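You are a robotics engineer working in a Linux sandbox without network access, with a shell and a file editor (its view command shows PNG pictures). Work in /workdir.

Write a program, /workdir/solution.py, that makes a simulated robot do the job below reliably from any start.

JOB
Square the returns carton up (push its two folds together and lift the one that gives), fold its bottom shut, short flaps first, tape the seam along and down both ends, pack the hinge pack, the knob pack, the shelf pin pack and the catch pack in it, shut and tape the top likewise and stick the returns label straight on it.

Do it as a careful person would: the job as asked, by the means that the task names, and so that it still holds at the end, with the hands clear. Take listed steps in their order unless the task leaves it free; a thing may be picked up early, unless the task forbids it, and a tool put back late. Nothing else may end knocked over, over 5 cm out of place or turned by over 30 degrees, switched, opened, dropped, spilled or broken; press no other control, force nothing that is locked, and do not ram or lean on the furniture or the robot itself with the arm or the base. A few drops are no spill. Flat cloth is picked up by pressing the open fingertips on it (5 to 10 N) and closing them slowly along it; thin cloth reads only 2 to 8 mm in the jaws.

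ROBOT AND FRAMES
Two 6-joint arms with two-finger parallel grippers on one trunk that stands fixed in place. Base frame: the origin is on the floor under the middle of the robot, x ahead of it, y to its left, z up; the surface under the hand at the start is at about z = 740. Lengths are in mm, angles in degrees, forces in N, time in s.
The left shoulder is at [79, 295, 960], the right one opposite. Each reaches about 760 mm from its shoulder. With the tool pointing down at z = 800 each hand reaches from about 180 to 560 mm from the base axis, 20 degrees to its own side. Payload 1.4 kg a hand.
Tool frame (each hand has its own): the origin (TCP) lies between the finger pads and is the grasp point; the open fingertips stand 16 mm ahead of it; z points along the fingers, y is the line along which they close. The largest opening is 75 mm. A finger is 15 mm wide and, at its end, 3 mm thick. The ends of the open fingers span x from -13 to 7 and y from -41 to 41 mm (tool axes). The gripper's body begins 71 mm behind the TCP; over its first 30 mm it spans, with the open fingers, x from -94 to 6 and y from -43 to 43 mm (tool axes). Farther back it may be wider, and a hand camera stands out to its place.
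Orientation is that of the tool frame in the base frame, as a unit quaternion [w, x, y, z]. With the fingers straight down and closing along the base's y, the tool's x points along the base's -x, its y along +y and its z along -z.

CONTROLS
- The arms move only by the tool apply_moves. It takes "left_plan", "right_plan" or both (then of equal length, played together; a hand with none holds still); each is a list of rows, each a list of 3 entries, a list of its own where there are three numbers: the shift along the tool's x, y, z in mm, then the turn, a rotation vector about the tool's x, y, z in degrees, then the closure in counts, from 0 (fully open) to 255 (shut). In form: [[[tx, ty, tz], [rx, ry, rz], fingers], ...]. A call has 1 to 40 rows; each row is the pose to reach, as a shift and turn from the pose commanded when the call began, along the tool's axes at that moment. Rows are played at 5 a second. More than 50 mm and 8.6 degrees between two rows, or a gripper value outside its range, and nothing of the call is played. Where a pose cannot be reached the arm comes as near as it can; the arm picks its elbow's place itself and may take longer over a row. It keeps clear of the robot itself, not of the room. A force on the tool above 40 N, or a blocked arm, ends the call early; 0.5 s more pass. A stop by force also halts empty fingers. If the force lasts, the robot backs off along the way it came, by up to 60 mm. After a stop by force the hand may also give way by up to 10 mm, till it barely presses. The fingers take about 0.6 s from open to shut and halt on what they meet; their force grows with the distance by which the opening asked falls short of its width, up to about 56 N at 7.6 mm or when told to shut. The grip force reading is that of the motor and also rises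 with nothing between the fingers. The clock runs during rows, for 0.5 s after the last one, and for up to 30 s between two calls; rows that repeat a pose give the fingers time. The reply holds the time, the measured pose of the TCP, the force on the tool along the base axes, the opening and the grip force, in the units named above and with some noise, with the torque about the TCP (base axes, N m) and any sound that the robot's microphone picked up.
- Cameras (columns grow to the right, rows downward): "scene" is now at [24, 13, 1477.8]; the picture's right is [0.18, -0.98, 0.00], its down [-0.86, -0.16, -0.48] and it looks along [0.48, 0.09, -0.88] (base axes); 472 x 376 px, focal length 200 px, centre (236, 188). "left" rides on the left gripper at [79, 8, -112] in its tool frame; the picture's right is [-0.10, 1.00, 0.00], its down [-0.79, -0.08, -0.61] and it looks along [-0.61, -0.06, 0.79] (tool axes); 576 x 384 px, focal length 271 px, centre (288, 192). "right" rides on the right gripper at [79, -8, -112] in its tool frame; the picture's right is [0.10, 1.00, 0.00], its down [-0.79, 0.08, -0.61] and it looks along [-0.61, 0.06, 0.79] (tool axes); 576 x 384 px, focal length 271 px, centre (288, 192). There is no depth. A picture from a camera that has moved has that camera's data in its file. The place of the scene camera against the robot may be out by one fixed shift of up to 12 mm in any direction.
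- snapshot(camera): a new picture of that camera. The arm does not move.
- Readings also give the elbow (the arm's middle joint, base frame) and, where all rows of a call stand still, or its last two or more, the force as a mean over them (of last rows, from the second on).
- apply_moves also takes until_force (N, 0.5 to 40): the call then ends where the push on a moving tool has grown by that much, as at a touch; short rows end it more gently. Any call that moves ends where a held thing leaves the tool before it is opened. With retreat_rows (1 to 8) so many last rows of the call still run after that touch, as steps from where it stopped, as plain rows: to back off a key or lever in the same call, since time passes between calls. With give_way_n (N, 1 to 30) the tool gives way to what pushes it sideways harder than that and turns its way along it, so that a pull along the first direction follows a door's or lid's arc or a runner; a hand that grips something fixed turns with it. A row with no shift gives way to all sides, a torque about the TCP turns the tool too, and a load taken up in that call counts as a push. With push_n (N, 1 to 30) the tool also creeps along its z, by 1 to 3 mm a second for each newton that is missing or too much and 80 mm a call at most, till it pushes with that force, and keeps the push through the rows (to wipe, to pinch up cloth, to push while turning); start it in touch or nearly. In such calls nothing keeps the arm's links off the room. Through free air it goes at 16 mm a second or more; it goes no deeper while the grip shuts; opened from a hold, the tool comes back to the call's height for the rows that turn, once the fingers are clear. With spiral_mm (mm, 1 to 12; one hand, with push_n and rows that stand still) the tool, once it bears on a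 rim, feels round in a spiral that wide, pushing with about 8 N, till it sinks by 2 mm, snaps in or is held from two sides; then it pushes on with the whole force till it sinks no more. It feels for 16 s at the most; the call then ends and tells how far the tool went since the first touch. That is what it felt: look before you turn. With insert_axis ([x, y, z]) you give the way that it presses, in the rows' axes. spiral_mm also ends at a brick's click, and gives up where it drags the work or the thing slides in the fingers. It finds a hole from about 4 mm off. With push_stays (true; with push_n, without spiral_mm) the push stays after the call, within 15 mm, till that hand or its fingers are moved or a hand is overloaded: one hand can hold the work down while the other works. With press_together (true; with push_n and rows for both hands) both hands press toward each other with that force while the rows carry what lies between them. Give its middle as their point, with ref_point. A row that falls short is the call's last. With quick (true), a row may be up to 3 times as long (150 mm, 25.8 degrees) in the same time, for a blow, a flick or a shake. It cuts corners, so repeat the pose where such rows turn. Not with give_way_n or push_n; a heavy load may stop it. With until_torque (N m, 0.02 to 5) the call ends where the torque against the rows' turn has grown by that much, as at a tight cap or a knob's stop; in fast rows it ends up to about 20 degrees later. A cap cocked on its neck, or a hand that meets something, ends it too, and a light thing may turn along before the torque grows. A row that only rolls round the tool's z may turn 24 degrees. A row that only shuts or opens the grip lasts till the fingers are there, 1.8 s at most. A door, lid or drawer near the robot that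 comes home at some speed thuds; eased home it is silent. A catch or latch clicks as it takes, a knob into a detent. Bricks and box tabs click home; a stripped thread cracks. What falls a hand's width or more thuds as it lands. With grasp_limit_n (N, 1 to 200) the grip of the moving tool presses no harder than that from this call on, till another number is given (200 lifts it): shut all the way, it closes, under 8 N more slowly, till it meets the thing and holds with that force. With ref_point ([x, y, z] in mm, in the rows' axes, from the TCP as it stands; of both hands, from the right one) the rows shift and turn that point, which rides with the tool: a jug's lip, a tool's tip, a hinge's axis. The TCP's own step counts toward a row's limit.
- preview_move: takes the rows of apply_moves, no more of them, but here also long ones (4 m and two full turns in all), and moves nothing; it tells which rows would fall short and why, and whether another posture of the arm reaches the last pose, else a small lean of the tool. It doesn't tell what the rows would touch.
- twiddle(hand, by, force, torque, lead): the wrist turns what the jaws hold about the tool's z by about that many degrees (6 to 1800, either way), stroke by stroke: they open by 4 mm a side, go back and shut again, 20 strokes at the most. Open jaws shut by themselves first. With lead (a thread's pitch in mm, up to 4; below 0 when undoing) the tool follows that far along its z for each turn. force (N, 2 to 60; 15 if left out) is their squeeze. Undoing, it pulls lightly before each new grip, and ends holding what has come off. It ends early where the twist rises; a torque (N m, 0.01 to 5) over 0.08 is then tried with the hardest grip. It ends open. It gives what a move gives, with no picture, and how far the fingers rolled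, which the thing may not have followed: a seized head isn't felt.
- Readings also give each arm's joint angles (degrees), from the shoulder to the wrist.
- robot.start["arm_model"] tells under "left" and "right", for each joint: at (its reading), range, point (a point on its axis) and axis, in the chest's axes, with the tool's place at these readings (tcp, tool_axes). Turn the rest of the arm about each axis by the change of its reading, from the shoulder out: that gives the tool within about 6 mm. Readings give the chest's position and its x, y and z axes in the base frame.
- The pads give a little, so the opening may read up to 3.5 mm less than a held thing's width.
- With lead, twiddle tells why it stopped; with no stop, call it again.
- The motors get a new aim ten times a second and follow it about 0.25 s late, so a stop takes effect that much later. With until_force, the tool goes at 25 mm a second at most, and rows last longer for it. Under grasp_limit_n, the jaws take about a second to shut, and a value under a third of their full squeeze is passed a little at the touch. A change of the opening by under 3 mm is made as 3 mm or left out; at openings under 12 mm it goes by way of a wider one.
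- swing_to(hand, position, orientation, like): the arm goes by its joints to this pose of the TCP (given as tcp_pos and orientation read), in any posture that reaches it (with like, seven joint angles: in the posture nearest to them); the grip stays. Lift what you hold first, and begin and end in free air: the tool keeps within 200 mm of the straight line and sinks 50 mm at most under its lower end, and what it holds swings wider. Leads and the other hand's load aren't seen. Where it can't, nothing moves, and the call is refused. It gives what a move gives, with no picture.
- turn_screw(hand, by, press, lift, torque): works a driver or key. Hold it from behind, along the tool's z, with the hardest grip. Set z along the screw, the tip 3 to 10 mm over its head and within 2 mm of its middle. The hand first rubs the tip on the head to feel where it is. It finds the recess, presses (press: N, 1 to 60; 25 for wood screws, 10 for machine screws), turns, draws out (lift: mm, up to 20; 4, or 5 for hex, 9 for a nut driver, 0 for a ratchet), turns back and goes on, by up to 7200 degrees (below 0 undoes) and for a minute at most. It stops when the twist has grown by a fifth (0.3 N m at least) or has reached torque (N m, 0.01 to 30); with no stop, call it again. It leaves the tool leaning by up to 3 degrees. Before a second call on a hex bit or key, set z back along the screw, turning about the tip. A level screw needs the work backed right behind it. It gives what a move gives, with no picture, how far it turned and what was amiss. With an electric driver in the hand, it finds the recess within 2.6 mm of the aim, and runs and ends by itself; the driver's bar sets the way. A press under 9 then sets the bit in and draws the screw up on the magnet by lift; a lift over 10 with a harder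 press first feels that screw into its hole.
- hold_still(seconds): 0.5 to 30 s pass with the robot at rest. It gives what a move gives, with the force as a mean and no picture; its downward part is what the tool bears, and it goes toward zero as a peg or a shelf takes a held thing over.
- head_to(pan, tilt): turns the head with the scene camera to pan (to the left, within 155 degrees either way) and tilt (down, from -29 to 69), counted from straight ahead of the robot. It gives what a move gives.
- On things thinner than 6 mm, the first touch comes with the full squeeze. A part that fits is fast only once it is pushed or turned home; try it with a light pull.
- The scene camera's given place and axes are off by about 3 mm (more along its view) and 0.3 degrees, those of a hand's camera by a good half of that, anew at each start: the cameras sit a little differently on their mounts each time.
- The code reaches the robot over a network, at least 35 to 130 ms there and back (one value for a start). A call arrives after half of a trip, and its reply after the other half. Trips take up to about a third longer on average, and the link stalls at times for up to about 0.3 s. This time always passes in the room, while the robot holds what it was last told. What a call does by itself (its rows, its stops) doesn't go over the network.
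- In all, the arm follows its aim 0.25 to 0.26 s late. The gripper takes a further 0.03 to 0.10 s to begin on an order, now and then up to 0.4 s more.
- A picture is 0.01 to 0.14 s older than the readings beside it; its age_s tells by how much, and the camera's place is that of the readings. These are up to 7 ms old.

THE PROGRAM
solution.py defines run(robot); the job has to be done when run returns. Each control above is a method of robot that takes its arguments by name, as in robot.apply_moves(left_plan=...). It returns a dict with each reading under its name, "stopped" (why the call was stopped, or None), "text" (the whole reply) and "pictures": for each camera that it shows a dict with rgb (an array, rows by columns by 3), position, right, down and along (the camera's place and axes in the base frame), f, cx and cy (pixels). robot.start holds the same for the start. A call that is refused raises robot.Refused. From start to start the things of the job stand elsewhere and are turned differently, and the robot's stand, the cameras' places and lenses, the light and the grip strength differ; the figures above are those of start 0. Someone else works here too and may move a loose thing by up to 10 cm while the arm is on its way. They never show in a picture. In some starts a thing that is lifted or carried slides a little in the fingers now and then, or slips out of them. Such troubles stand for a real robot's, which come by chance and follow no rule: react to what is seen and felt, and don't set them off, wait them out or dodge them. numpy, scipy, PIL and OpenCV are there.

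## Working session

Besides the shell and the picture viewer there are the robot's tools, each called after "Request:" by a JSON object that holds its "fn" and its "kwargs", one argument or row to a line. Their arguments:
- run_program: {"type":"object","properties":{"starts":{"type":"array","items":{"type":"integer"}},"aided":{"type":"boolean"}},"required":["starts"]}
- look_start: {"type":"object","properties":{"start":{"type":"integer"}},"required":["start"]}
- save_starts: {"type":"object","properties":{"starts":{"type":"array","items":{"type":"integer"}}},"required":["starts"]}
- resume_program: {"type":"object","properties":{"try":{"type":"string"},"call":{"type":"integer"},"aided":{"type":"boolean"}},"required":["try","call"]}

Start 0 reads:
clock: 0.0
left_tcp_pos: [368.1, 218.3, 977.3]
left_orientation: [0.005, 0.004, 1.0, 0.002]
left_contact_force: [-0.8, 1.2, 0.1]
left_torque: [0.01, -0.01, -0.04]
left_finger_gap: 75.0
left_finger_force: 0.1
left_joint angles: [13.3, 19.3, 0.0, 82.5, 77.7, 90.3, 12.8]
left_elbow: [164.1, 275.0, 1209.1]
right_tcp_pos: [263.2, -76.3, 989.7]
right_orientation: [0.003, -0.005, 1.0, 0.002]
right_contact_force: [0.6, -0.5, 0.3]
right_torque: [-0.04, 0.02, 0.01]
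right_finger_gap: 75.0
right_finger_force: 0.0
right_joint angles: [42.2, 13.2, 0.0, 87.5, 78.9, 90.0, 41.6]
right_elbow: [119.1, -246.1, 1217.1]
chest position: [0.1, -0.1, 960.1]
chest axes: [[1.0, -0.0004, 0.0], [0.0004, 1.0, 0.0], [0.0, 0.0, 1.0]]
head pan, tilt: [10.5, 61.1]
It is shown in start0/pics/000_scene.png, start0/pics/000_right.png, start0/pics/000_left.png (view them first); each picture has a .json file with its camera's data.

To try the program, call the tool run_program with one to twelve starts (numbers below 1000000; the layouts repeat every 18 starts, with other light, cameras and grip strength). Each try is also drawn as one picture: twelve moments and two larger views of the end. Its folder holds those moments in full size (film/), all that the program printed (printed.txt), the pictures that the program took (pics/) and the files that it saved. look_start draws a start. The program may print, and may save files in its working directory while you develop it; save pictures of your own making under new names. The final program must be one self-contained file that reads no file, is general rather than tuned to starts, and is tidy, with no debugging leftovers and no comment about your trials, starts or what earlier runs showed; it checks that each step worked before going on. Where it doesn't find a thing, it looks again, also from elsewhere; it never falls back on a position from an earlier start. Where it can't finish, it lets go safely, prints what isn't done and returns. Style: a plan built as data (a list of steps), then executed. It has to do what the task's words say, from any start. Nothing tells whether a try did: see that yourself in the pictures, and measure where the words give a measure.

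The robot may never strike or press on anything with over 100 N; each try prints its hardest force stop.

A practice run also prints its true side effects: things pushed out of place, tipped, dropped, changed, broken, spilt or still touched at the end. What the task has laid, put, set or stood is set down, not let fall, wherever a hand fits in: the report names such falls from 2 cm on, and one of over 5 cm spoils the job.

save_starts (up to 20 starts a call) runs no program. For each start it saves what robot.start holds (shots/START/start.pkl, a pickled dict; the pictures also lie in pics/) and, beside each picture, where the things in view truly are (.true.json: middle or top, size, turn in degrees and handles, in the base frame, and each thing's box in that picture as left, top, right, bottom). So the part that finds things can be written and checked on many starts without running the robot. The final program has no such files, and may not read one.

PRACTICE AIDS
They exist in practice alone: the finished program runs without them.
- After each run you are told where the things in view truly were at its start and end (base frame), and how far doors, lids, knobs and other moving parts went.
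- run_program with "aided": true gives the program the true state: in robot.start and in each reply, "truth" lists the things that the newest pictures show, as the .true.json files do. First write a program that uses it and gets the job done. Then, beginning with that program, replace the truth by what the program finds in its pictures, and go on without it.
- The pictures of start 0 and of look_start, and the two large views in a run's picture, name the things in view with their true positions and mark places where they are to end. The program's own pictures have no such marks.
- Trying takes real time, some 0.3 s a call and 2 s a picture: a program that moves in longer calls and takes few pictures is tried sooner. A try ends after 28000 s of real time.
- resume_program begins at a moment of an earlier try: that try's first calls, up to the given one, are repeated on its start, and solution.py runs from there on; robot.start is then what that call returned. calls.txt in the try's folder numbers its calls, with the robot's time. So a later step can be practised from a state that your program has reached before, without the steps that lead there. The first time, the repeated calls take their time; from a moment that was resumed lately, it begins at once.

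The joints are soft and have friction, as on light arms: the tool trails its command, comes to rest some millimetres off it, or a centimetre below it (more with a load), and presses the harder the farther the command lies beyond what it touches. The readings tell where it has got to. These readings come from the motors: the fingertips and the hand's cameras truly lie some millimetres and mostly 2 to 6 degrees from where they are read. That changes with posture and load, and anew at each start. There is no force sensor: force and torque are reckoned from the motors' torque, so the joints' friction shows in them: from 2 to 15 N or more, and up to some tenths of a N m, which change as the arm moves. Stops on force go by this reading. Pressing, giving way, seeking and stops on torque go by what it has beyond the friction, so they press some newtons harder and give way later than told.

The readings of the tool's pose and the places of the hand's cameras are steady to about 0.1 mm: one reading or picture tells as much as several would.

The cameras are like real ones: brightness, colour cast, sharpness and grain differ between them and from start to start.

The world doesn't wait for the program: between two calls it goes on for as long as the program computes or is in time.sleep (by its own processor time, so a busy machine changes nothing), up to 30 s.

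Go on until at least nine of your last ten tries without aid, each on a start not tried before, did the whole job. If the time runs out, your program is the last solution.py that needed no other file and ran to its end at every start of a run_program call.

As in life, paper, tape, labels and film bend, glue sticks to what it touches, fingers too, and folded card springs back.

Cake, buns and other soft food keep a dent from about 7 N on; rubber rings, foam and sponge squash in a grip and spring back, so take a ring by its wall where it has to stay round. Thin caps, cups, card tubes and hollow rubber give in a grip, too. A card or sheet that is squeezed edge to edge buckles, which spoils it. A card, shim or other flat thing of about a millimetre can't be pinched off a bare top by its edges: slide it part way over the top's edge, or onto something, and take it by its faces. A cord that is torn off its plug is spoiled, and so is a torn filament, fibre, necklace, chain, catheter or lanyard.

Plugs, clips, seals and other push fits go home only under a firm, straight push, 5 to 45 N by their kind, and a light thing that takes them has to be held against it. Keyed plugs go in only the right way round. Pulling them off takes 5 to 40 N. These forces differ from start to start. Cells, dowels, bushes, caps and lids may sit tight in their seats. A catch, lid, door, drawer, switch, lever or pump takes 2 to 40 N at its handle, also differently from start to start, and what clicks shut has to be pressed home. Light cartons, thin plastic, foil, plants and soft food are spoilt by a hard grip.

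```bash
cd /workdir; ls -laR . | head -50; cat start0/pics/*.json; nproc; free -g; python3 -V; pip list 2>/dev/null
```

```text
.:
total 16
drwxr-xr-x  4 agent agent 4096 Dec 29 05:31 .
drwxr-xr-x 22 root  root  4096 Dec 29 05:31 ..
drwxr-xr-x  2 agent agent 4096 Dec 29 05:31 pics
drwxr-xr-x  3 agent agent 4096 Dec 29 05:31 start0

./pics:
total 8
drwxr-xr-x 2 agent agent 4096 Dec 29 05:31 .
drwxr-xr-x 4 agent agent 4096 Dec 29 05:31 ..

./start0:
total 12
drwxr-xr-x 3 agent agent 4096 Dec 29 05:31 .
drwxr-xr-x 4 agent agent 4096 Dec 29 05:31 ..
drwxr-xr-x 2 agent agent 4096 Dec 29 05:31 pics

./start0/pics:
total 888
drwxr-xr-x 2 agent agent   4096 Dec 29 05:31 .
drwxr-xr-x 3 agent agent   4096 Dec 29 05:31 ..
-rw-r--r-- 1 agent agent    195 Jan  1  1970 000_left.json
-rw-r--r-- 1 agent agent 294702 Jan  1  1970 000_left.png
-rw-r--r-- 1 agent agent    195 Jan  1  1970 000_right.json
-rw-r--r-- 1 agent agent 288588 Jan  1  1970 000_right.png
-rw-r--r-- 1 agent agent    194 Jan  1  1970 000_scene.json
-rw-r--r-- 1 agent agent 300258 Jan  1  1970 000_scene.png
{"position": [287.2, 226.7, 1089.3], "right": [0.1078, 0.9941, 0.0056], "down": [0.7795, -0.088, 0.6202], "along": [0.617, -0.0625, -0.7844], "f": 270.6, "cx": 288.0, "cy": 192.0, "age_s": 0.045}{"position": [184.7, -85.4, 1102.5], "right": [-0.107, 0.9942, 0.0041], "down": [0.7829, 0.0816, 0.6167], "along": [0.6128, 0.0692, -0.7872], "f": 270.6, "cx": 288.0, "cy": 192.0, "age_s": 0.049}{"position": [24.0, 13.0, 1477.8], "right": [0.1827, -0.9832, 0.0], "down": [-0.8605, -0.1599, -0.4838], "along": [0.4757, 0.0884, -0.8752], "f": 199.8, "cx": 236.0, "cy": 188.0, "age_s": 0.053}2
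               total        used        free      shared  buff/cache   available
Mem:               3           0           3           0           0           3
Swap:              0           0           0
Python 3.13.15
```

View /workdir/start0/pics/000_scene.png

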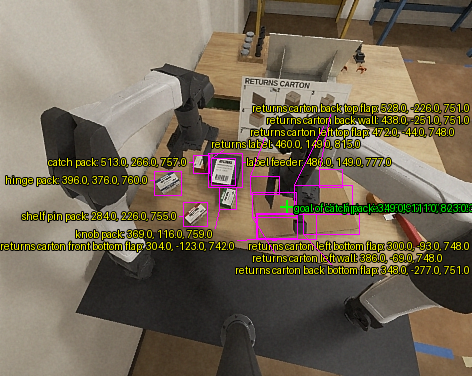

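View /workdir/start0/pics/000_left.png

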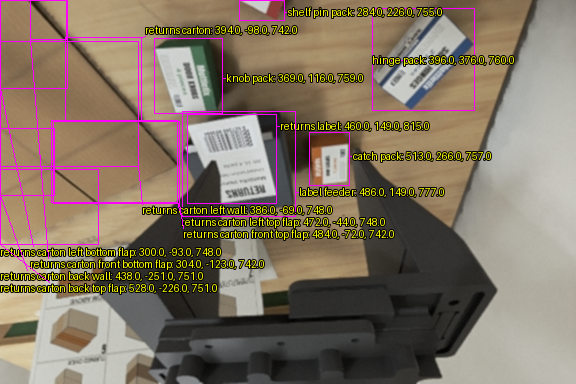

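View /workdir/start0/pics/000_right.png

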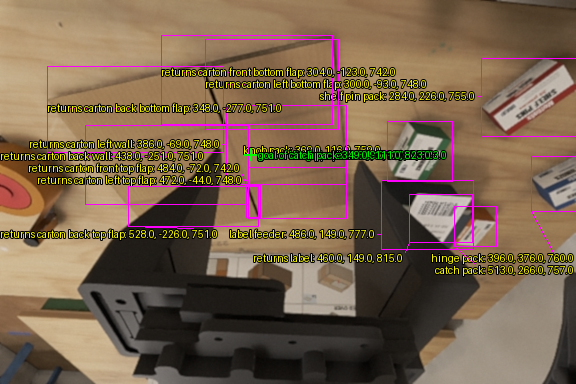

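Request:
{"fn": "save_starts", "kwargs": {
  "starts": [0,1,2,3,4,5,6,7,8,9,10,11,12,13,14,15,16,17]
}}

```text
shots/0: start.pkl, pics/000_scene.true.json, pics/000_right.true.json, pics/000_left.true.json
shots/1: start.pkl, pics/000_scene.true.json, pics/000_right.true.json, pics/000_left.true.json
shots/2: start.pkl, pics/000_scene.true.json, pics/000_right.true.json, pics/000_left.true.json
shots/3: start.pkl, pics/000_scene.true.json, pics/000_right.true.json, pics/000_left.true.json
shots/4: start.pkl, pics/000_scene.true.json, pics/000_right.true.json, pics/000_left.true.json
shots/5: start.pkl, pics/000_scene.true.json, pics/000_right.true.json, pics/000_left.true.json
shots/6: start.pkl, pics/000_scene.true.json, pics/000_right.true.json, pics/000_left.true.json
shots/7: start.pkl, pics/000_scene.true.json, pics/000_right.true.json, pics/000_left.true.json
shots/8: start.pkl, pics/000_scene.true.json, pics/000_right.true.json, pics/000_left.true.json
shots/9: start.pkl, pics/000_scene.true.json, pics/000_right.true.json, pics/000_left.true.json
shots/10: start.pkl, pics/000_scene.true.json, pics/000_right.true.json, pics/000_left.true.json
shots/11: start.pkl, pics/000_scene.true.json, pics/000_right.true.json, pics/000_left.true.json
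shots/12: start.pkl, pics/000_scene.true.json, pics/000_right.true.json, pics/000_left.true.json
shots/13: start.pkl, pics/000_scene.true.json, pics/000_right.true.json, pics/000_left.true.json
shots/14: start.pkl, pics/000_scene.true.json, pics/000_right.true.json, pics/000_left.true.json
shots/15: start.pkl, pics/000_scene.true.json, pics/000_right.true.json, pics/000_left.true.json
shots/16: start.pkl, pics/000_scene.true.json, pics/000_right.true.json, pics/000_left.true.json
shots/17: start.pkl, pics/000_scene.true.json, pics/000_right.true.json, pics/000_left.true.json
```

```bash
cd /workdir; ls -R shots/0; cat shots/0/pics/000_scene.true.json; echo; python3 -c "
import pickle
d=pickle.load(open('shots/0/start.pkl','rb'))
for k,v in d.items():
    if k=='pictures':
        for c,p in v.items(): print(c,{a:(b.shape if hasattr(b,'shape') else b) for a,b in p.items()})
    else: print(k,':',v)
"; python3 -c "import numpy, scipy, cv2, PIL; print(numpy.__version__, scipy.__version__, cv2.__version__, PIL.__version__)"; python3 -c "import matplotlib"; python3 -c "import mujoco"; which gcc g++
```

```text
shots/0:
pics
start.pkl

shots/0/pics:
000_left.json
000_left.png
000_left.true.json
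000_right.json
000_right.png
000_right.true.json
000_scene.json
000_scene.png
000_scene.true.json
{"time_s": 0.0, "things": [{"name": "returns carton", "centre": [394.0, -98.0, 742.0], "size": [220.0, 106.0, 4.0], "yaw": -74.0, "tilt": 0, "foot_top_z": [740.0, 743.0]}, {"name": "hinge pack", "centre": [396.0, 376.0, 760.0], "size": [85.0, 52.0, 40.0], "yaw": -41.0, "tilt": 0, "foot_top_z": [740.0, 780.0], "box": [154, 171, 181, 195]}, {"name": "returns carton inside", "top": [349.0, -111.0, 823.0], "size": [208.0, 148.0], "yaw": -74.0}, {"name": "knob pack", "centre": [369.0, 116.0, 759.0], "size": [70.0, 50.0, 38.0], "yaw": -6.0, "tilt": 0, "foot_top_z": [740.0, 778.0], "box": [219, 187, 236, 209]}, {"name": "shelf pin pack", "centre": [284.0, 226.0, 755.0], "size": [80.0, 45.0, 30.0], "yaw": -34.0, "tilt": 0, "foot_top_z": [740.0, 770.0], "box": [183, 202, 207, 226]}, {"name": "catch pack", "centre": [513.0, 266.0, 757.0], "size": [65.0, 50.0, 35.0], "yaw": 178.0, "tilt": 0, "foot_top_z": [740.0, 775.0], "box": [193, 155, 209, 173]}, {"name": "returns label", "centre": [460.0, 149.0, 815.0], "size": [76.0, 114.0, 0.0], "yaw": -90.0, "tilt": 0, "foot_top_z": [814.0, 816.0], "box": [211, 158, 235, 185]}, {"name": "label feeder", "centre": [486.0, 149.0, 777.0], "size": [120.0, 118.0, 75.0], "yaw": -90.0, "tilt": 0, "foot_top_z": [740.0, 815.0], "box": [208, 153, 242, 187]}, {"name": "returns carton left bottom flap", "centre": [300.0, -93.0, 748.0], "handles": [[276.0, -127.0, 749.0]], "moves": "turns", "axis": [0.27, -0.96, 0.03], "pivot": [339.0, -82.0, 748.0], "now": 0.0, "shut_open": [90.0, 0.0], "box": [256, 213, 297, 238]}, {"name": "returns carton front bottom flap", "centre": [304.0, -123.0, 742.0], "handles": [[263.0, -98.0, 742.0]], "moves": "turns", "axis": [-0.27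, 0.96, 0.0], "pivot": [343.0, -112.0, 742.0], "now": 0.0, "shut_open": [90.0, 0.0], "box": [257, 214, 316, 239]}, {"name": "returns carton left wall", "centre": [386.0, -69.0, 748.0], "moves": "turns", "axis": [-0.96, -0.27, 0.0], "pivot": [408.0, -146.0, 749.0], "now": 2.0, "shut_open": [90.0, 0.0], "box": [252, 192, 296, 217]}, {"name": "returns carton left top flap", "centre": [472.0, -44.0, 748.0], "handles": [[503.0, -35.0, 748.0]], "moves": "turns", "axis": [-0.27, 0.96, -0.03], "pivot": [433.0, -55.0, 748.0], "now": 0.0, "shut_open": [90.0, 0.0], "box": [250, 176, 279, 194]}, {"name": "returns carton back bottom flap", "centre": [348.0, -277.0, 751.0], "handles": [[327.0, -320.0, 751.0]], "moves": "turns", "axis": [0.27, -0.96, 0.0], "pivot": [387.0, -266.0, 751.0], "now": 0.0, "shut_open": [90.0, 0.0], "box": [303, 209, 359, 234]}, {"name": "returns carton front top flap", "centre": [484.0, -72.0, 742.0], "handles": [[516.0, -63.0, 742.0]], "moves": "turns", "axis": [0.27, -0.96, 0.0], "pivot": [445.0, -83.0, 742.0], "now": 0.0, "shut_open": [90.0, 0.0]}, {"name": "returns carton back wall", "centre": [438.0, -251.0, 751.0], "moves": "turns", "axis": [-0.96, -0.27, 0.0], "pivot": [468.0, -357.0, 749.0], "now": 178.0, "shut_open": [90.0, 0.0], "box": [294, 185, 352, 214]}, {"name": "returns carton back top flap", "centre": [528.0, -226.0, 751.0], "handles": [[559.0, -217.0, 751.0]], "moves": "turns", "axis": [-0.27, 0.96, 0.0], "pivot": [489.0, -237.0, 751.0], "now": 0.0, "shut_open": [90.0, 0.0], "box": [319, 169, 342, 187]}]}
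stopped : None
text : clock: 0.0
left_tcp_pos: [368.1, 218.3, 977.3]
left_orientation: [0.005, 0.004, 1.0, 0.002]
left_contact_force: [-0.8, 1.2, 0.1]
left_torque: [0.01, -0.01, -0.04]
left_finger_gap: 75.0
left_finger_force: 0.1
left_joint angles: [13.3, 19.3, 0.0, 82.5, 77.7, 90.3, 12.8]
left_elbow: [164.1, 275.0, 1209.1]
right_tcp_pos: [263.2, -76.3, 989.7]
right_orientation: [0.003, -0.005, 1.0, 0.002]
right_contact_force: [0.6, -0.5, 0.3]
right_torque: [-0.04, 0.02, 0.01]
right_finger_gap: 75.0
right_finger_force: 0.0
right_joint angles: [42.2, 13.2, 0.0, 87.5, 78.9, 90.0, 41.6]
right_elbow: [119.1, -246.1, 1217.1]
chest position: [0.1, -0.1, 960.1]
chest axes: [[1.0, -0.0004, 0.0], [0.0004, 1.0, 0.0], [0.0, 0.0, 1.0]]
head pan, tilt: [10.5, 61.1]
clock : 0.0
left_tcp_pos : [368.1, 218.3, 977.3]
left_orientation : [0.005, 0.004, 1.0, 0.002]
left_contact_force : [-0.8, 1.2, 0.1]
left_torque : [0.01, -0.01, -0.04]
left_finger_gap : 75.0
left_finger_force : 0.1
left_joint angles : [13.3, 19.3, 0.0, 82.5, 77.7, 90.3, 12.8]
left_elbow : [164.1, 275.0, 1209.1]
right_tcp_pos : [263.2, -76.3, 989.7]
right_orientation : [0.003, -0.005, 1.0, 0.002]
right_contact_force : [0.6, -0.5, 0.3]
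right_torque : [-0.04, 0.02, 0.01]
right_finger_gap : 75.0
right_finger_force : 0.0
right_joint angles : [42.2, 13.2, 0.0, 87.5, 78.9, 90.0, 41.6]
right_elbow : [119.1, -246.1, 1217.1]
chest position : [0.1, -0.1, 960.1]
chest axes : [[1.0, -0.0004, 0.0], [0.0004, 1.0, 0.0], [0.0, 0.0, 1.0]]
head pan, tilt : [10.5, 61.1]
scene {'position': (3,), 'right': (3,), 'down': (3,), 'along': (3,), 'f': 199.8, 'cx': 236.0, 'cy': 188.0, 'age_s': 0.053, 'rgb': (376, 472, 3)}
right {'position': (3,), 'right': (3,), 'down': (3,), 'along': (3,), 'f': 270.6, 'cx': 288.0, 'cy': 192.0, 'age_s': 0.049, 'rgb': (384, 576, 3)}
left {'position': (3,), 'right': (3,), 'down': (3,), 'along': (3,), 'f': 270.6, 'cx': 288.0, 'cy': 192.0, 'age_s': 0.045, 'rgb': (384, 576, 3)}
arm_model : {'left': {'at': [13.28, 19.28, 0.0, 82.47, 77.71, 90.34, 12.8], 'range': [[-148.0, 173.0], [-88.0, 118.0], [0.0, 0.0], [2.0, 175.0], [-88.0, 88.0], [2.0, 178.0], [-118.0, 118.0]], 'point': [[60.0, 300.0, -40.9], [79.5, 295.4, 0.0], [79.5, 295.4, 0.0], [164.3, 275.4, 249.2], [409.7, 217.5, 258.0], [448.8, 208.2, 184.4], [410.7, 217.5, 148.7]], 'axis': [[0.0, 0.0, -1.0], [0.2297, 0.9733, 0.0], [0.0, 0.0, 0.0], [0.2297, 0.9733, 0.0], [0.2297, 0.9733, 0.0], [0.9732, -0.2297, 0.0093], [-0.0104, -0.0037, 0.9999]], 'slides': [False, False, False, False, False, False, False], 'tcp': [368.1, 218.3, 17.3], 'tool_axes': [[-0.9999, 0.0083, -0.0104], [0.0082, 1.0, 0.0038], [0.0104, 0.0037, -0.9999]]}, 'right': {'at': [42.23, 13.23, 0.0, 87.5, 78.91, 90.02, 41.59], 'range': [[-148.0, 173.0], [-88.0, 118.0], [0.0, 0.0], [2.0, 175.0], [-88.0, 88.0], [2.0, 178.0], [-118.0, 118.0]], 'point': [[60.0, -300.0, -40.9], [74.8, -286.5, 0.0], [74.8, -286.5, 0.0], [119.5, -245.9, 257.0], [306.0, -76.6, 270.4], [335.7, -49.8, 196.6], [306.6, -76.2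, 161.1]], 'axis': [[0.0, 0.0, 1.0], [-0.6721, 0.7405, 0.0], [0.0, 0.0, 0.0], [-0.6721, 0.7405, 0.0], [-0.6721, 0.7405, 0.0], [-0.7405, -0.6721, -0.0064], [0.0049, 0.0041, -1.0]], 'slides': [False, False, False, False, False, False, False], 'tcp': [263.2, -76.2, 29.8], 'tool_axes': [[-0.9999, -0.0112, -0.005], [-0.0112, 0.9999, 0.004], [0.0049, 0.0041, -1.0]]}}
2.3.5 1.16.1 4.12.0 12.3.0Traceback (most recent call last):
  File "<string>", line 1, in <module>
    import matplotlib
ModuleNotFoundError: No module named 'matplotlib'
which: no gcc in (/usr/local/sbin:/usr/local/bin:/usr/sbin:/usr/bin:/sbin:/bin)
which: no g++ in (/usr/local/sbin:/usr/local/bin:/usr/sbin:/usr/bin:/sbin:/bin)
```

```bash
cd /workdir; mkdir -p v; python3 -c "
import pickle,cv2,numpy as np
ims=[]
for s in range(18):
    d=pickle.load(open(f'shots/{s}/start.pkl','rb'))
    ims.append(d['scene']['rgb'][:,:,::-1])
cv2.imwrite('v/s0.png',cv2.resize(ims[0],None,fx=3,fy=3,interpolation=cv2.INTER_CUBIC))
cv2.imwrite('v/all1.png',np.vstack([np.hstack(ims[i*3:i*3+3]) for i in range(3)]))
cv2.imwrite('v/all2.png',np.vstack([np.hstack(ims[9+i*3:9+i*3+3]) for i in range(3)]))
"; cat shots/0/pics/000_right.true.json | python3 -m json.tool --compact | head -c 3000
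```

```text
{"time_s":0.0,"things":[{"name":"returns carton","centre":[394.0,-98.0,742.0],"size":[220.0,106.0,4.0],"yaw":-74.0,"tilt":0,"foot_top_z":[740.0,743.0]},{"name":"hinge pack","centre":[396.0,376.0,760.0],"size":[85.0,52.0,40.0],"yaw":-41.0,"tilt":0,"foot_top_z":[740.0,780.0],"box":[531,156,576,211]},{"name":"returns carton inside","top":[349.0,-111.0,823.0],"size":[208.0,148.0],"yaw":-74.0},{"name":"knob pack","centre":[369.0,116.0,759.0],"size":[70.0,50.0,38.0],"yaw":-6.0,"tilt":0,"foot_top_z":[740.0,778.0],"box":[387,121,452,181]},{"name":"shelf pin pack","centre":[284.0,226.0,755.0],"size":[80.0,45.0,30.0],"yaw":-34.0,"tilt":0,"foot_top_z":[740.0,770.0],"box":[481,58,576,136]},{"name":"catch pack","centre":[513.0,266.0,757.0],"size":[65.0,50.0,35.0],"yaw":178.0,"tilt":0,"foot_top_z":[740.0,775.0],"box":[454,206,496,246]},{"name":"returns label","centre":[460.0,149.0,815.0],"size":[76.0,114.0,0.0],"yaw":-90.0,"tilt":0,"foot_top_z":[814.0,816.0],"box":[409,194,472,242]},{"name":"label feeder","centre":[486.0,149.0,777.0],"size":[120.0,118.0,75.0],"yaw":-90.0,"tilt":0,"foot_top_z":[740.0,815.0],"box":[381,180,473,249]},{"name":"returns carton left bottom flap","centre":[300.0,-93.0,748.0],"handles":[[276.0,-127.0,749.0]],"moves":"turns","axis":[0.27,-0.96,0.03],"pivot":[339.0,-82.0,748.0],"now":0.0,"shut_open":[90.0,0.0],"box":[205,39,338,129]},{"name":"returns carton front bottom flap","centre":[304.0,-123.0,742.0],"handles":[[263.0,-98.0,742.0]],"moves":"turns","axis":[-0.27,0.96,0.0],"pivot":[343.0,-112.0,742.0],"now":0.0,"shut_open":[90.0,0.0],"box":[161,35,332,124]},{"name":"returns carton left wall","centre":[386.0,-69.0,748.0],"moves":"turns","axis":[-0.96,-0.27,0.0],"pivot":[408.0,-146.0,749.0],"now":2.0,"shut_open":[90.0,0.0],"box":[226,105,346,184]},{"name":"returns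 carton left top flap","centre":[472.0,-44.0,748.0],"handles":[[503.0,-35.0,748.0]],"moves":"turns","axis":[-0.27,0.96,-0.03],"pivot":[433.0,-55.0,748.0],"now":0.0,"shut_open":[90.0,0.0],"box":[248,167,346,218]},{"name":"returns carton back bottom flap","centre":[348.0,-277.0,751.0],"handles":[[327.0,-320.0,751.0]],"moves":"turns","axis":[0.27,-0.96,0.0],"pivot":[387.0,-266.0,751.0],"now":0.0,"shut_open":[90.0,0.0],"box":[47,66,223,152]},{"name":"returns carton front top flap","centre":[484.0,-72.0,742.0],"handles":[[516.0,-63.0,742.0]],"moves":"turns","axis":[0.27,-0.96,0.0],"pivot":[445.0,-83.0,742.0],"now":0.0,"shut_open":[90.0,0.0],"box":[246,185,260,217]},{"name":"returns carton back wall","centre":[438.0,-251.0,751.0],"moves":"turns","axis":[-0.96,-0.27,0.0],"pivot":[468.0,-357.0,749.0],"now":178.0,"shut_open":[90.0,0.0],"box":[85,125,248,204]},{"name":"returns carton back top flap","centre":[528.0,-226.0,751.0],"handles":[[559.0,-217.0,751.0]],"moves":"turns","axis":[-0.27,0.96,0.0],"pivot":[489.0,-237.0,751.0],"now":0.0,"shut_open":[90.0,0.0],"box":[128,186,258,226]}]}Traceback (most recent call last):
  File "<string>", line 6, in <module>
    ims.append(d['scene']['rgb'][:,:,::-1])
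               ~^^^^^^^^^
KeyError: 'scene'
```

View /workdir/v/s0.png

```text
The path /workdir/v/s0.png does not exist. Please provide a valid path.
```

View /workdir/v/all1.png

```text
The path /workdir/v/all1.png does not exist. Please provide a valid path.
```

View /workdir/v/all2.png

```text
The path /workdir/v/all2.png does not exist. Please provide a valid path.
```

```bash
cd /workdir; mkdir -p v; python3 -c "
import pickle,cv2,numpy as np
ims=[]
for s in range(18):
    d=pickle.load(open(f'shots/{s}/start.pkl','rb'))
    ims.append(d['pictures']['scene']['rgb'][:,:,::-1])
cv2.imwrite('v/s0.png',cv2.resize(ims[0],None,fx=3,fy=3,interpolation=cv2.INTER_CUBIC))
cv2.imwrite('v/all1.png',np.vstack([np.hstack(ims[i*3:i*3+3]) for i in range(3)]))
cv2.imwrite('v/all2.png',np.vstack([np.hstack(ims[9+i*3:9+i*3+3]) for i in range(3)]))
"
```

```text
(no output)
```

View /workdir/v/s0.png

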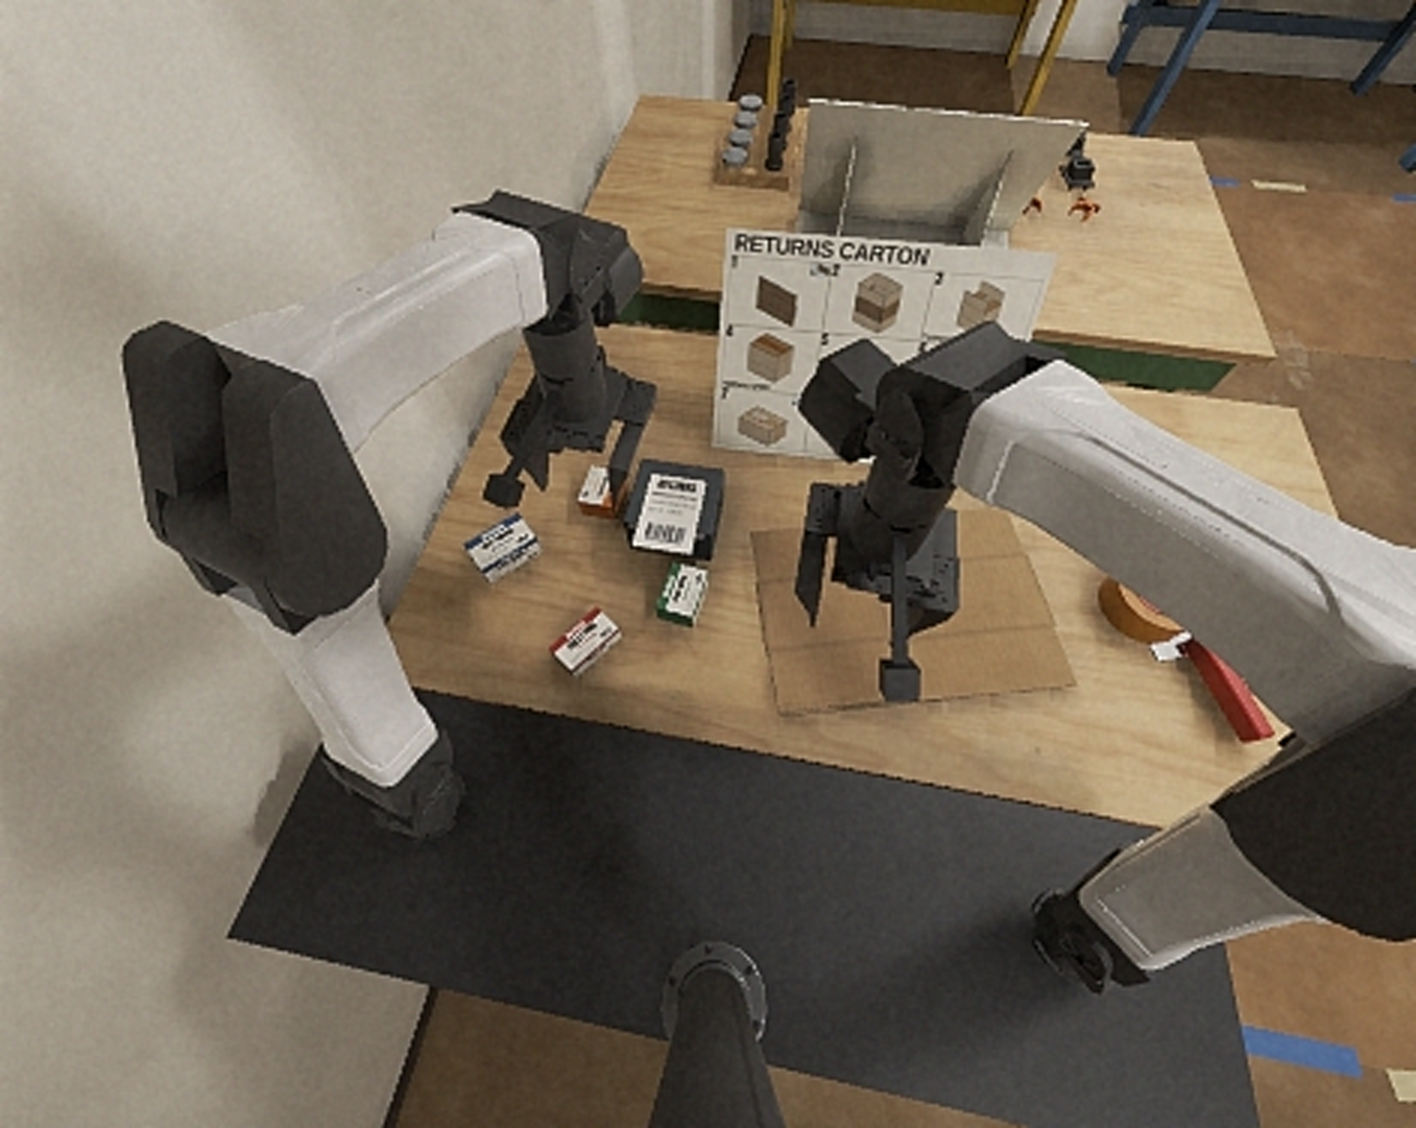

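View /workdir/v/all1.png

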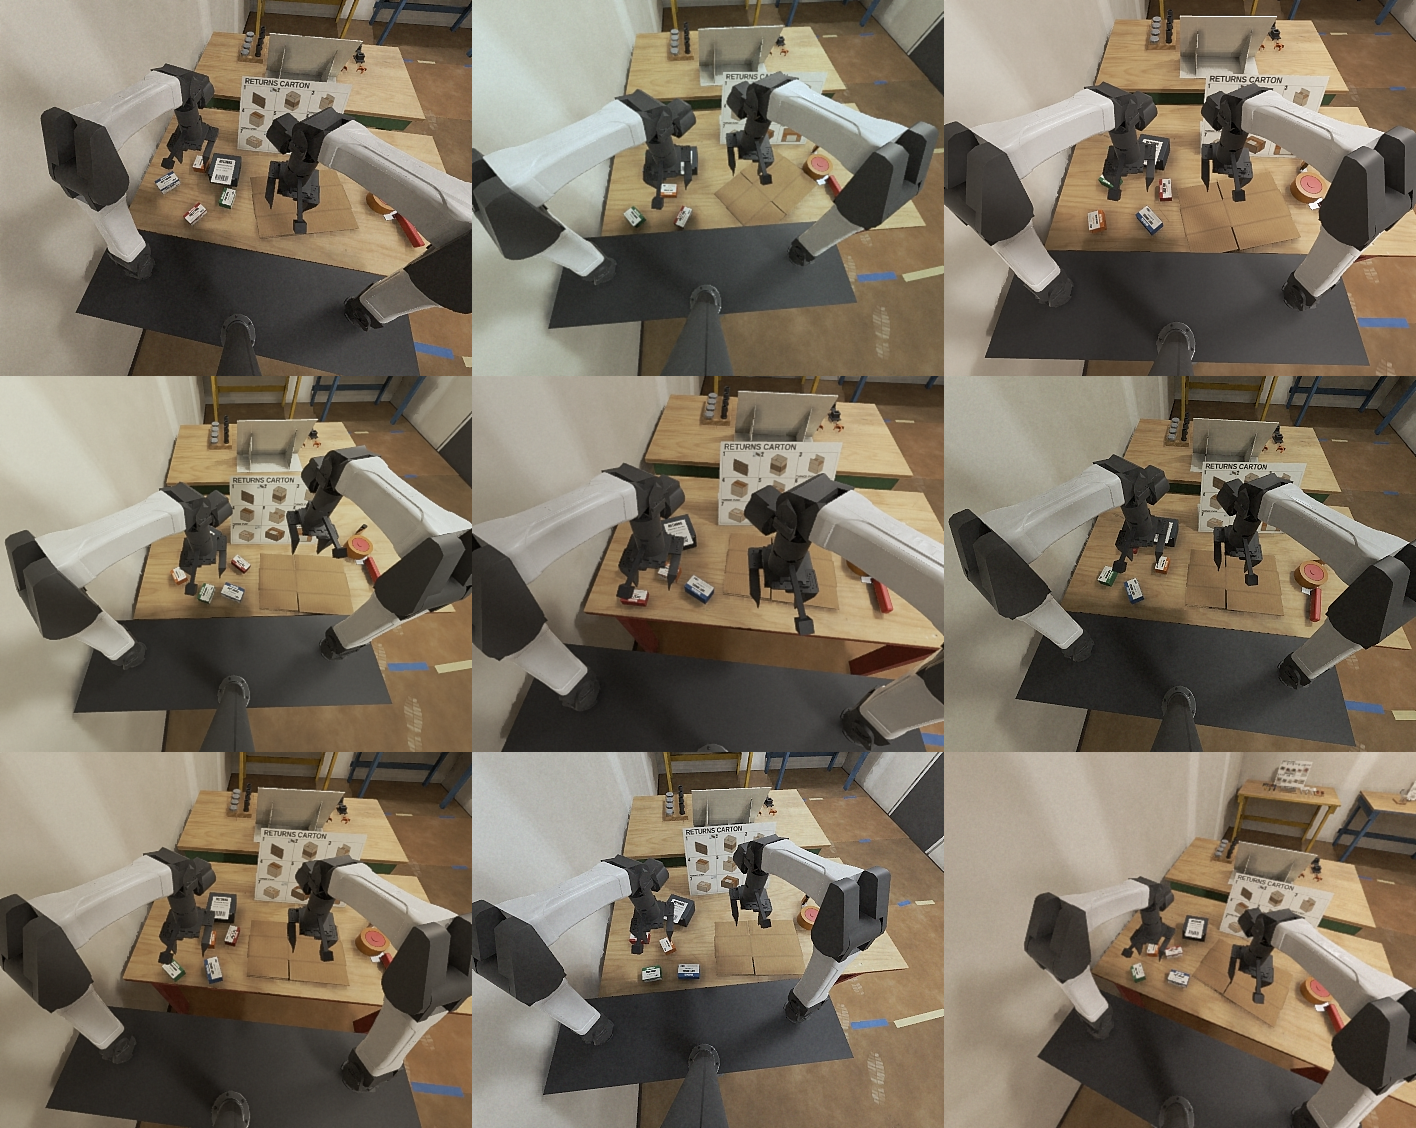

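View /workdir/v/all2.png

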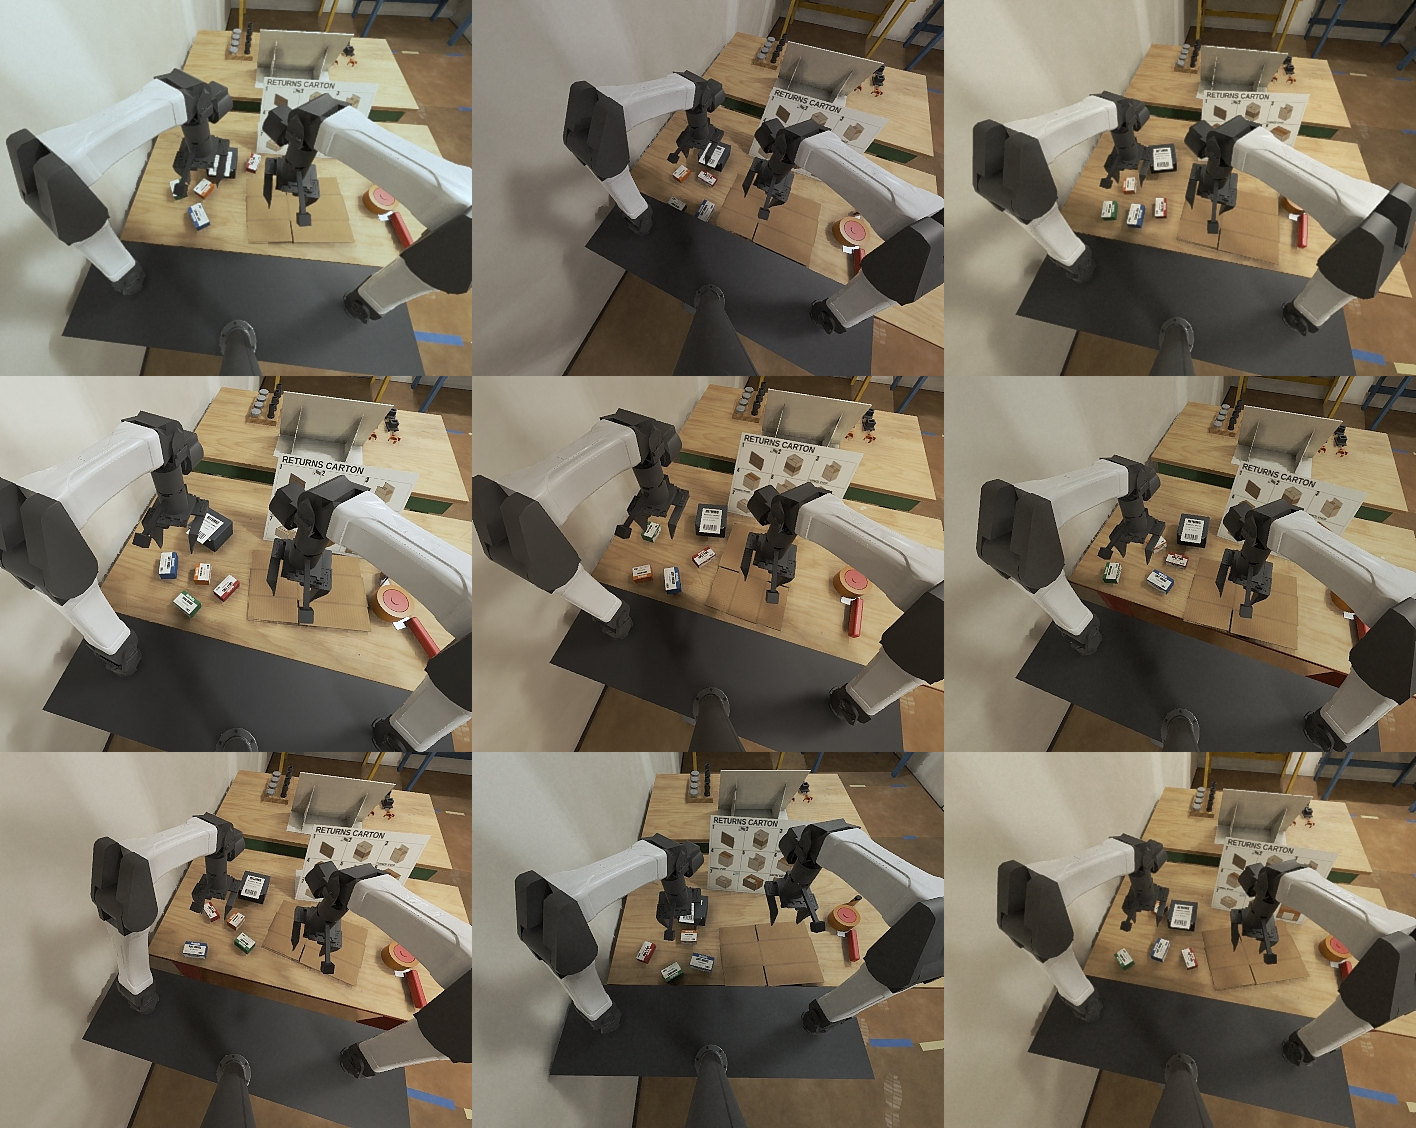

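```bash
cd /workdir; python3 -c "
import json,pickle
names={}
for s in range(18):
    T={}
    for c in ['scene','left','right']:
        for t in json.load(open(f'shots/{s}/pics/000_{c}.true.json'))['things']:
            T[t['name']]=t
    for n,t in T.items(): names.setdefault(n,[]).append((s,t))
for n,l in names.items():
    if 'flap' in n or 'wall' in n or 'inside' in n: 
        print(n,len(l)); continue
    print(n)
    if 'pack' in n:
        print('  ',[ (s,[int(x) for x in t['centre'][:2]],int(t['yaw'])) for s,t in l], set(tuple(t['size']) for s,t in l)); continue
    for s,t in l: print('  ',s,*[v for k,v in t.items() if k not in('name','box')])
for s in range(18):
    d=pickle.load(open(f'shots/{s}/start.pkl','rb'))
    print(s,d['left_tcp_pos'],d['right_tcp_pos'],d['chest position'],d['pictures']['scene']['position'],d['pictures']['scene']['f'],d['pictures']['left']['f'],d['head pan, tilt'])
"
```

```text
returns carton
   0 [394.0, -98.0, 742.0] [220.0, 106.0, 4.0] -74.0 0 [740.0, 743.0]
   1 [297.0, -224.0, 742.0] [220.0, 106.0, 4.0] -53.0 0 [740.0, 743.0]
   2 [317.0, -121.0, 742.0] [220.0, 106.0, 4.0] -78.0 0 [740.0, 743.0]
   3 [341.0, -226.0, 742.0] [220.0, 106.0, 4.0] -96.0 0 [740.0, 743.0]
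   5 [393.0, -97.0, 742.0] [220.0, 106.0, 4.0] -90.0 0 [740.0, 743.0]
   6 [480.0, -120.0, 742.0] [220.0, 106.0, 4.0] -90.0 0 [740.0, 743.0]
   7 [357.0, -193.0, 742.0] [220.0, 106.0, 4.0] -95.0 0 [740.0, 743.0]
   9 [368.0, -105.0, 742.0] [220.0, 106.0, 4.0] -84.0 0 [740.0, 743.0]
   10 [330.0, -20.0, 742.0] [220.0, 106.0, 4.0] -90.0 0 [740.0, 743.0]
   11 [361.0, -55.0, 742.0] [220.0, 106.0, 4.0] -93.0 0 [740.0, 743.0]
   12 [418.0, -41.0, 742.0] [220.0, 106.0, 4.0] -81.0 0 [740.0, 743.0]
   13 [327.0, -31.0, 742.0] [220.0, 106.0, 4.0] -2.0 0 [740.0, 743.0]
   14 [373.0, -15.0, 742.0] [220.0, 106.0, 4.0] -86.0 0 [740.0, 743.0]
   15 [496.0, -129.0, 742.0] [220.0, 106.0, 4.0] -101.0 0 [740.0, 743.0]
   16 [315.0, -151.0, 742.0] [220.0, 106.0, 4.0] -85.0 0 [740.0, 743.0]
   17 [382.0, -141.0, 742.0] [220.0, 106.0, 4.0] -71.0 0 [740.0, 743.0]
hinge pack
   [(0, [396, 376], -41), (1, [470, 201], -104), (2, [292, 101], 43), (3, [286, -1], -114), (4, [397, 83], 61), (5, [292, 218], 31), (6, [350, 113], 22), (7, [256, 36], 85), (8, [352, 154], -86), (9, [299, 176], 33), (10, [223, 143], -3), (11, [291, 230], -175), (12, [383, 351], -163), (13, [272, 242], -152), (14, [339, 206], -103), (15, [296, 250], -82), (16, [273, 34], -104), (17, [343, 158], -8)] {(85.0, 52.0, 40.0)}
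returns carton inside 18
knob pack
   [(0, [369, 116], -6), (1, [254, 265], -139), (2, [449, 262], 63), (3, [285, 108], -19), (4, [472, 331], -10), (5, [344, 339], 170), (6, [336, 259], -128), (7, [262, 186], -84), (8, [311, 334], 44), (9, [405, 278], -152), (10, [196, 262], 83), (11, [292, 341], -166), (12, [267, 240], -113), (13, [445, 404], -2), (14, [315, 393], 15), (15, [375, 69], 63), (16, [232, 146], 123), (17, [276, 292], 48)] {(70.0, 50.0, 38.0)}
shelf pin pack
   [(0, [284, 226], -34), (1, [241, 73], -28), (2, [414, 52], 5), (3, [421, -38], 47), (4, [349, 289], 90), (5, [500, 291], 85), (6, [513, 59], 170), (7, [434, 249], 84), (8, [476, 231], -55), (9, [564, -10], -14), (10, [373, 201], -99), (11, [344, 143], -167), (12, [353, 136], 154), (13, [399, 165], -36), (14, [447, 179], -89), (15, [488, 250], -133), (16, [317, 260], 162), (17, [328, 34], -152)] {(80.0, 45.0, 30.0)}
catch pack
   [(0, [513, 266], 178), (1, [359, 131], 85), (2, [286, 283], -163), (3, [370, 232], 30), (4, [453, 193], -103), (5, [422, 123], 173), (6, [483, 151], -178), (7, [383, 123], -157), (8, [451, 329], -164), (9, [417, 178], 150), (10, [342, 317], 166), (11, [419, 300], 14), (12, [382, 228], 12), (13, [264, 356], 121), (14, [496, 285], -33), (15, [470, 131], -22), (16, [385, 91], -91), (17, [548, 212], -28)] {(65.0, 50.0, 35.0)}
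returns label
   0 [460.0, 149.0, 815.0] [76.0, 114.0, 0.0] -90.0 0 [814.0, 816.0]
   1 [464.0, 65.0, 815.0] [76.0, 114.0, 0.0] -94.0 0 [814.0, 816.0]
   2 [544.0, 117.0, 815.0] [76.0, 114.0, 0.0] -101.0 0 [814.0, 816.0]
   3 [526.0, 141.0, 815.0] [76.0, 114.0, 0.0] -126.0 0 [814.0, 816.0]
   4 [582.0, 180.0, 815.0] [76.0, 114.0, 0.0] -66.0 0 [814.0, 816.0]
   5 [558.0, 144.0, 815.0] [76.0, 114.0, 0.0] -94.0 0 [814.0, 816.0]
   6 [610.0, 120.0, 815.0] [76.0, 114.0, 0.0] -90.0 0 [814.0, 816.0]
   7 [527.0, 82.0, 815.0] [76.0, 114.0, 0.0] -116.0 0 [814.0, 816.0]
   8 [612.0, 173.0, 815.0] [76.0, 114.0, 0.0] -81.0 0 [814.0, 816.0]
   9 [510.0, 120.0, 815.0] [76.0, 114.0, 0.0] -90.0 0 [814.0, 816.0]
   10 [460.0, 220.0, 815.0] [76.0, 114.0, 0.0] -90.0 0 [814.0, 816.0]
   11 [549.0, 181.0, 815.0] [76.0, 114.0, 0.0] -72.0 0 [814.0, 816.0]
   12 [532.0, 263.0, 815.0] [76.0, 114.0, 0.0] -113.0 0 [814.0, 816.0]
   13 [530.0, 177.0, 815.0] [76.0, 114.0, 0.0] -79.0 0 [814.0, 816.0]
   14 [565.0, 155.0, 815.0] [76.0, 114.0, 0.0] -82.0 0 [814.0, 816.0]
   15 [623.0, 95.0, 815.0] [76.0, 114.0, 0.0] -93.0 0 [814.0, 816.0]
   16 [479.0, 83.0, 815.0] [76.0, 114.0, 0.0] -97.0 0 [814.0, 816.0]
   17 [488.0, 95.0, 815.0] [76.0, 114.0, 0.0] -88.0 0 [814.0, 816.0]
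label feeder
   0 [486.0, 149.0, 777.0] [120.0, 118.0, 75.0] -90.0 0 [740.0, 815.0]
   1 [490.0, 63.0, 777.0] [120.0, 118.0, 75.0] -94.0 0 [740.0, 815.0]
   2 [570.0, 112.0, 777.0] [120.0, 118.0, 75.0] -101.0 0 [740.0, 815.0]
   3 [547.0, 126.0, 777.0] [120.0, 118.0, 75.0] -126.0 0 [740.0, 815.0]
   4 [606.0, 191.0, 777.0] [120.0, 118.0, 75.0] -66.0 0 [740.0, 815.0]
   5 [583.0, 142.0, 777.0] [120.0, 118.0, 75.0] -94.0 0 [740.0, 815.0]
   6 [636.0, 120.0, 777.0] [120.0, 118.0, 75.0] -90.0 0 [740.0, 815.0]
   7 [551.0, 70.0, 777.0] [120.0, 118.0, 75.0] -116.0 0 [740.0, 815.0]
   8 [638.0, 177.0, 777.0] [120.0, 118.0, 75.0] -81.0 0 [740.0, 815.0]
   9 [536.0, 120.0, 777.0] [120.0, 118.0, 75.0] -90.0 0 [740.0, 815.0]
   10 [486.0, 220.0, 777.0] [120.0, 118.0, 75.0] -90.0 0 [740.0, 815.0]
   11 [574.0, 189.0, 777.0] [120.0, 118.0, 75.0] -72.0 0 [740.0, 815.0]
   12 [556.0, 253.0, 777.0] [120.0, 118.0, 75.0] -113.0 0 [740.0, 815.0]
   13 [555.0, 182.0, 777.0] [120.0, 118.0, 75.0] -79.0 0 [740.0, 815.0]
   14 [591.0, 159.0, 777.0] [120.0, 118.0, 75.0] -82.0 0 [740.0, 815.0]
   15 [649.0, 94.0, 777.0] [120.0, 118.0, 75.0] -93.0 0 [740.0, 815.0]
   16 [505.0, 79.0, 777.0] [120.0, 118.0, 75.0] -97.0 0 [740.0, 815.0]
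   17 [514.0, 96.0, 777.0] [120.0, 118.0, 75.0] -88.0 0 [740.0, 815.0]
returns carton left bottom flap 18
returns carton front bottom flap 18
returns carton left wall 18
returns carton left top flap 18
returns carton back bottom flap 18
returns carton front top flap 17
returns carton back wall 18
returns carton back top flap 17
red tape gun
   8 [482.0, -421.0, 769.0] [307.0, 125.0, 58.0] 19.0 0 [740.0, 798.0] [[399.0, -468.0, 769.0]]
0 [368.1, 218.3, 977.3] [263.2, -76.3, 989.7] [0.1, -0.1, 960.1] [  24.    13.  1477.8] 199.8 270.6 [10.5, 61.1]
1 [261.6, 80.7, 992.1] [298.1, -150.3, 987.5] [0.0, -0.0, 960.0] [  19.9   -4.5 1473.3] 184.2 270.6 [-3.9, 64.8]
2 [311.3, 121.3, 956.0] [313.0, -116.1, 956.1] [0.2, -0.4, 960.1] [  25.     1.5 1477.6] 220.0 270.6 [1.2, 61.3]
3 [264.2, 77.0, 987.8] [322.4, -228.3, 1015.9] [-0.1, 0.0, 960.0] [  25.1   -2.2 1477.7] 180.7 270.6 [-1.7, 61.2]
4 [290.0, 169.1, 981.6] [254.3, -102.6, 1011.4] [0.1, -0.0, 960.0] [  30.1    7.6 1483.1] 244.2 270.6 [5.7, 57.0]
5 [301.8, 143.9, 1005.7] [311.3, -121.4, 982.2] [-0.1, 0.1, 960.1] [  26.2    7.9 1479.1] 193.3 270.6 [6.2, 60.0]
6 [300.9, 150.0, 981.8] [354.8, -174.5, 956.0] [-0.1, -0.1, 960.1] [  29.4    7.8 1482.3] 211.5 270.6 [5.9, 57.6]
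7 [311.1, 121.4, 955.7] [348.2, -185.8, 955.8] [-0.1, 0.1, 960.1] [  22.7   -6.5 1475.9] 182.1 270.6 [-5.4, 62.7]
8 [310.7, 247.0, 955.5] [325.8, -78.1, 956.2] [0.1, 0.2, 960.1] [  29.8   30.3 1489. ] 180.3 270.6 [21.8, 52.7]
9 [306.5, 131.6, 1007.2] [259.3, -85.9, 1001.8] [-0.1, 0.0, 959.9] [  25.1    6.8 1478. ] 207.9 270.6 [5.4, 60.9]
10 [326.0, 224.7, 955.4] [273.2, -24.9, 955.8] [0.1, -0.1, 959.9] [  15.4   28.5 1474.7] 184.0 270.6 [24.9, 63.7]
11 [326.7, 224.8, 955.3] [270.5, -35.2, 984.9] [-0.1, -0.0, 960.0] [  26.5   13.4 1480.2] 196.6 270.6 [10.5, 59.2]
12 [314.4, 241.2, 1011.2] [270.5, -45.5, 988.1] [0.1, -0.0, 960.0] [  25.4   18.4 1480.2] 243.4 270.6 [14.4, 59.2]
13 [301.5, 256.0, 1013.6] [271.9, -39.3, 955.4] [0.1, 0.1, 960.1] [  20.4   20.8 1476.4] 217.1 270.6 [17.4, 62.3]
14 [303.8, 254.2, 955.5] [272.1, -38.5, 955.7] [-0.1, 0.1, 960.0] [  23.8   23.6 1480.1] 219.3 270.6 [18.7, 59.2]
15 [359.4, 167.8, 955.7] [307.3, -131.9, 955.6] [0.1, 0.1, 960.0] [  20.1   16.9 1475.2] 198.2 270.6 [14.4, 63.3]
16 [321.5, 92.4, 955.8] [329.3, -218.4, 984.4] [-0.1, 0.1, 960.2] [2.1100e+01 8.0000e-01 1.4743e+03] 193.0 270.6 [0.7, 64.1]
17 [346.6, 194.1, 955.5] [304.8, -135.9, 955.7] [-0.0, 0.1, 960.1] [  23.7   12.7 1477.4] 194.7 270.6 [10.3, 61.4]
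```

Request:
{"fn": "look_start", "kwargs": {
  "start": 16
}}

```text
clock: 0.0
left_tcp_pos: [321.5, 92.4, 955.8]
left_orientation: [0.002, 0.004, 1.0, -0.006]
left_contact_force: [-0.3, 0.6, -0.4]
left_torque: [0.0, 0.02, 0.01]
left_finger_gap: 75.0
left_finger_force: 0.1
left_joint angles: [34.0, 21.1, 0.0, 84.9, 73.4, 89.6, 33.5]
left_elbow: [155.0, 235.9, 1206.1]
right_tcp_pos: [329.3, -218.4, 984.4]
right_orientation: [0.002, -0.004, 1.0, 0.004]
right_contact_force: [-0.1, -0.5, -0.7]
right_torque: [0.04, -0.03, -0.07]
right_finger_gap: 75.0
right_finger_force: 0.0
right_joint angles: [14.5, 11.0, 0.0, 91.5, 77.2, 89.6, 14.0]
right_elbow: [128.0, -282.0, 1218.9]
chest position: [-0.1, 0.1, 960.2]
chest axes: [[1.0, -0.0004, 0.0], [0.0004, 1.0, 0.0], [0.0, 0.0, 1.0]]
head pan, tilt: [0.7, 64.1]
pictures: runs/002_start16/pics/000_scene.png, runs/002_start16/pics/000_right.png, runs/002_start16/pics/000_left.png
```

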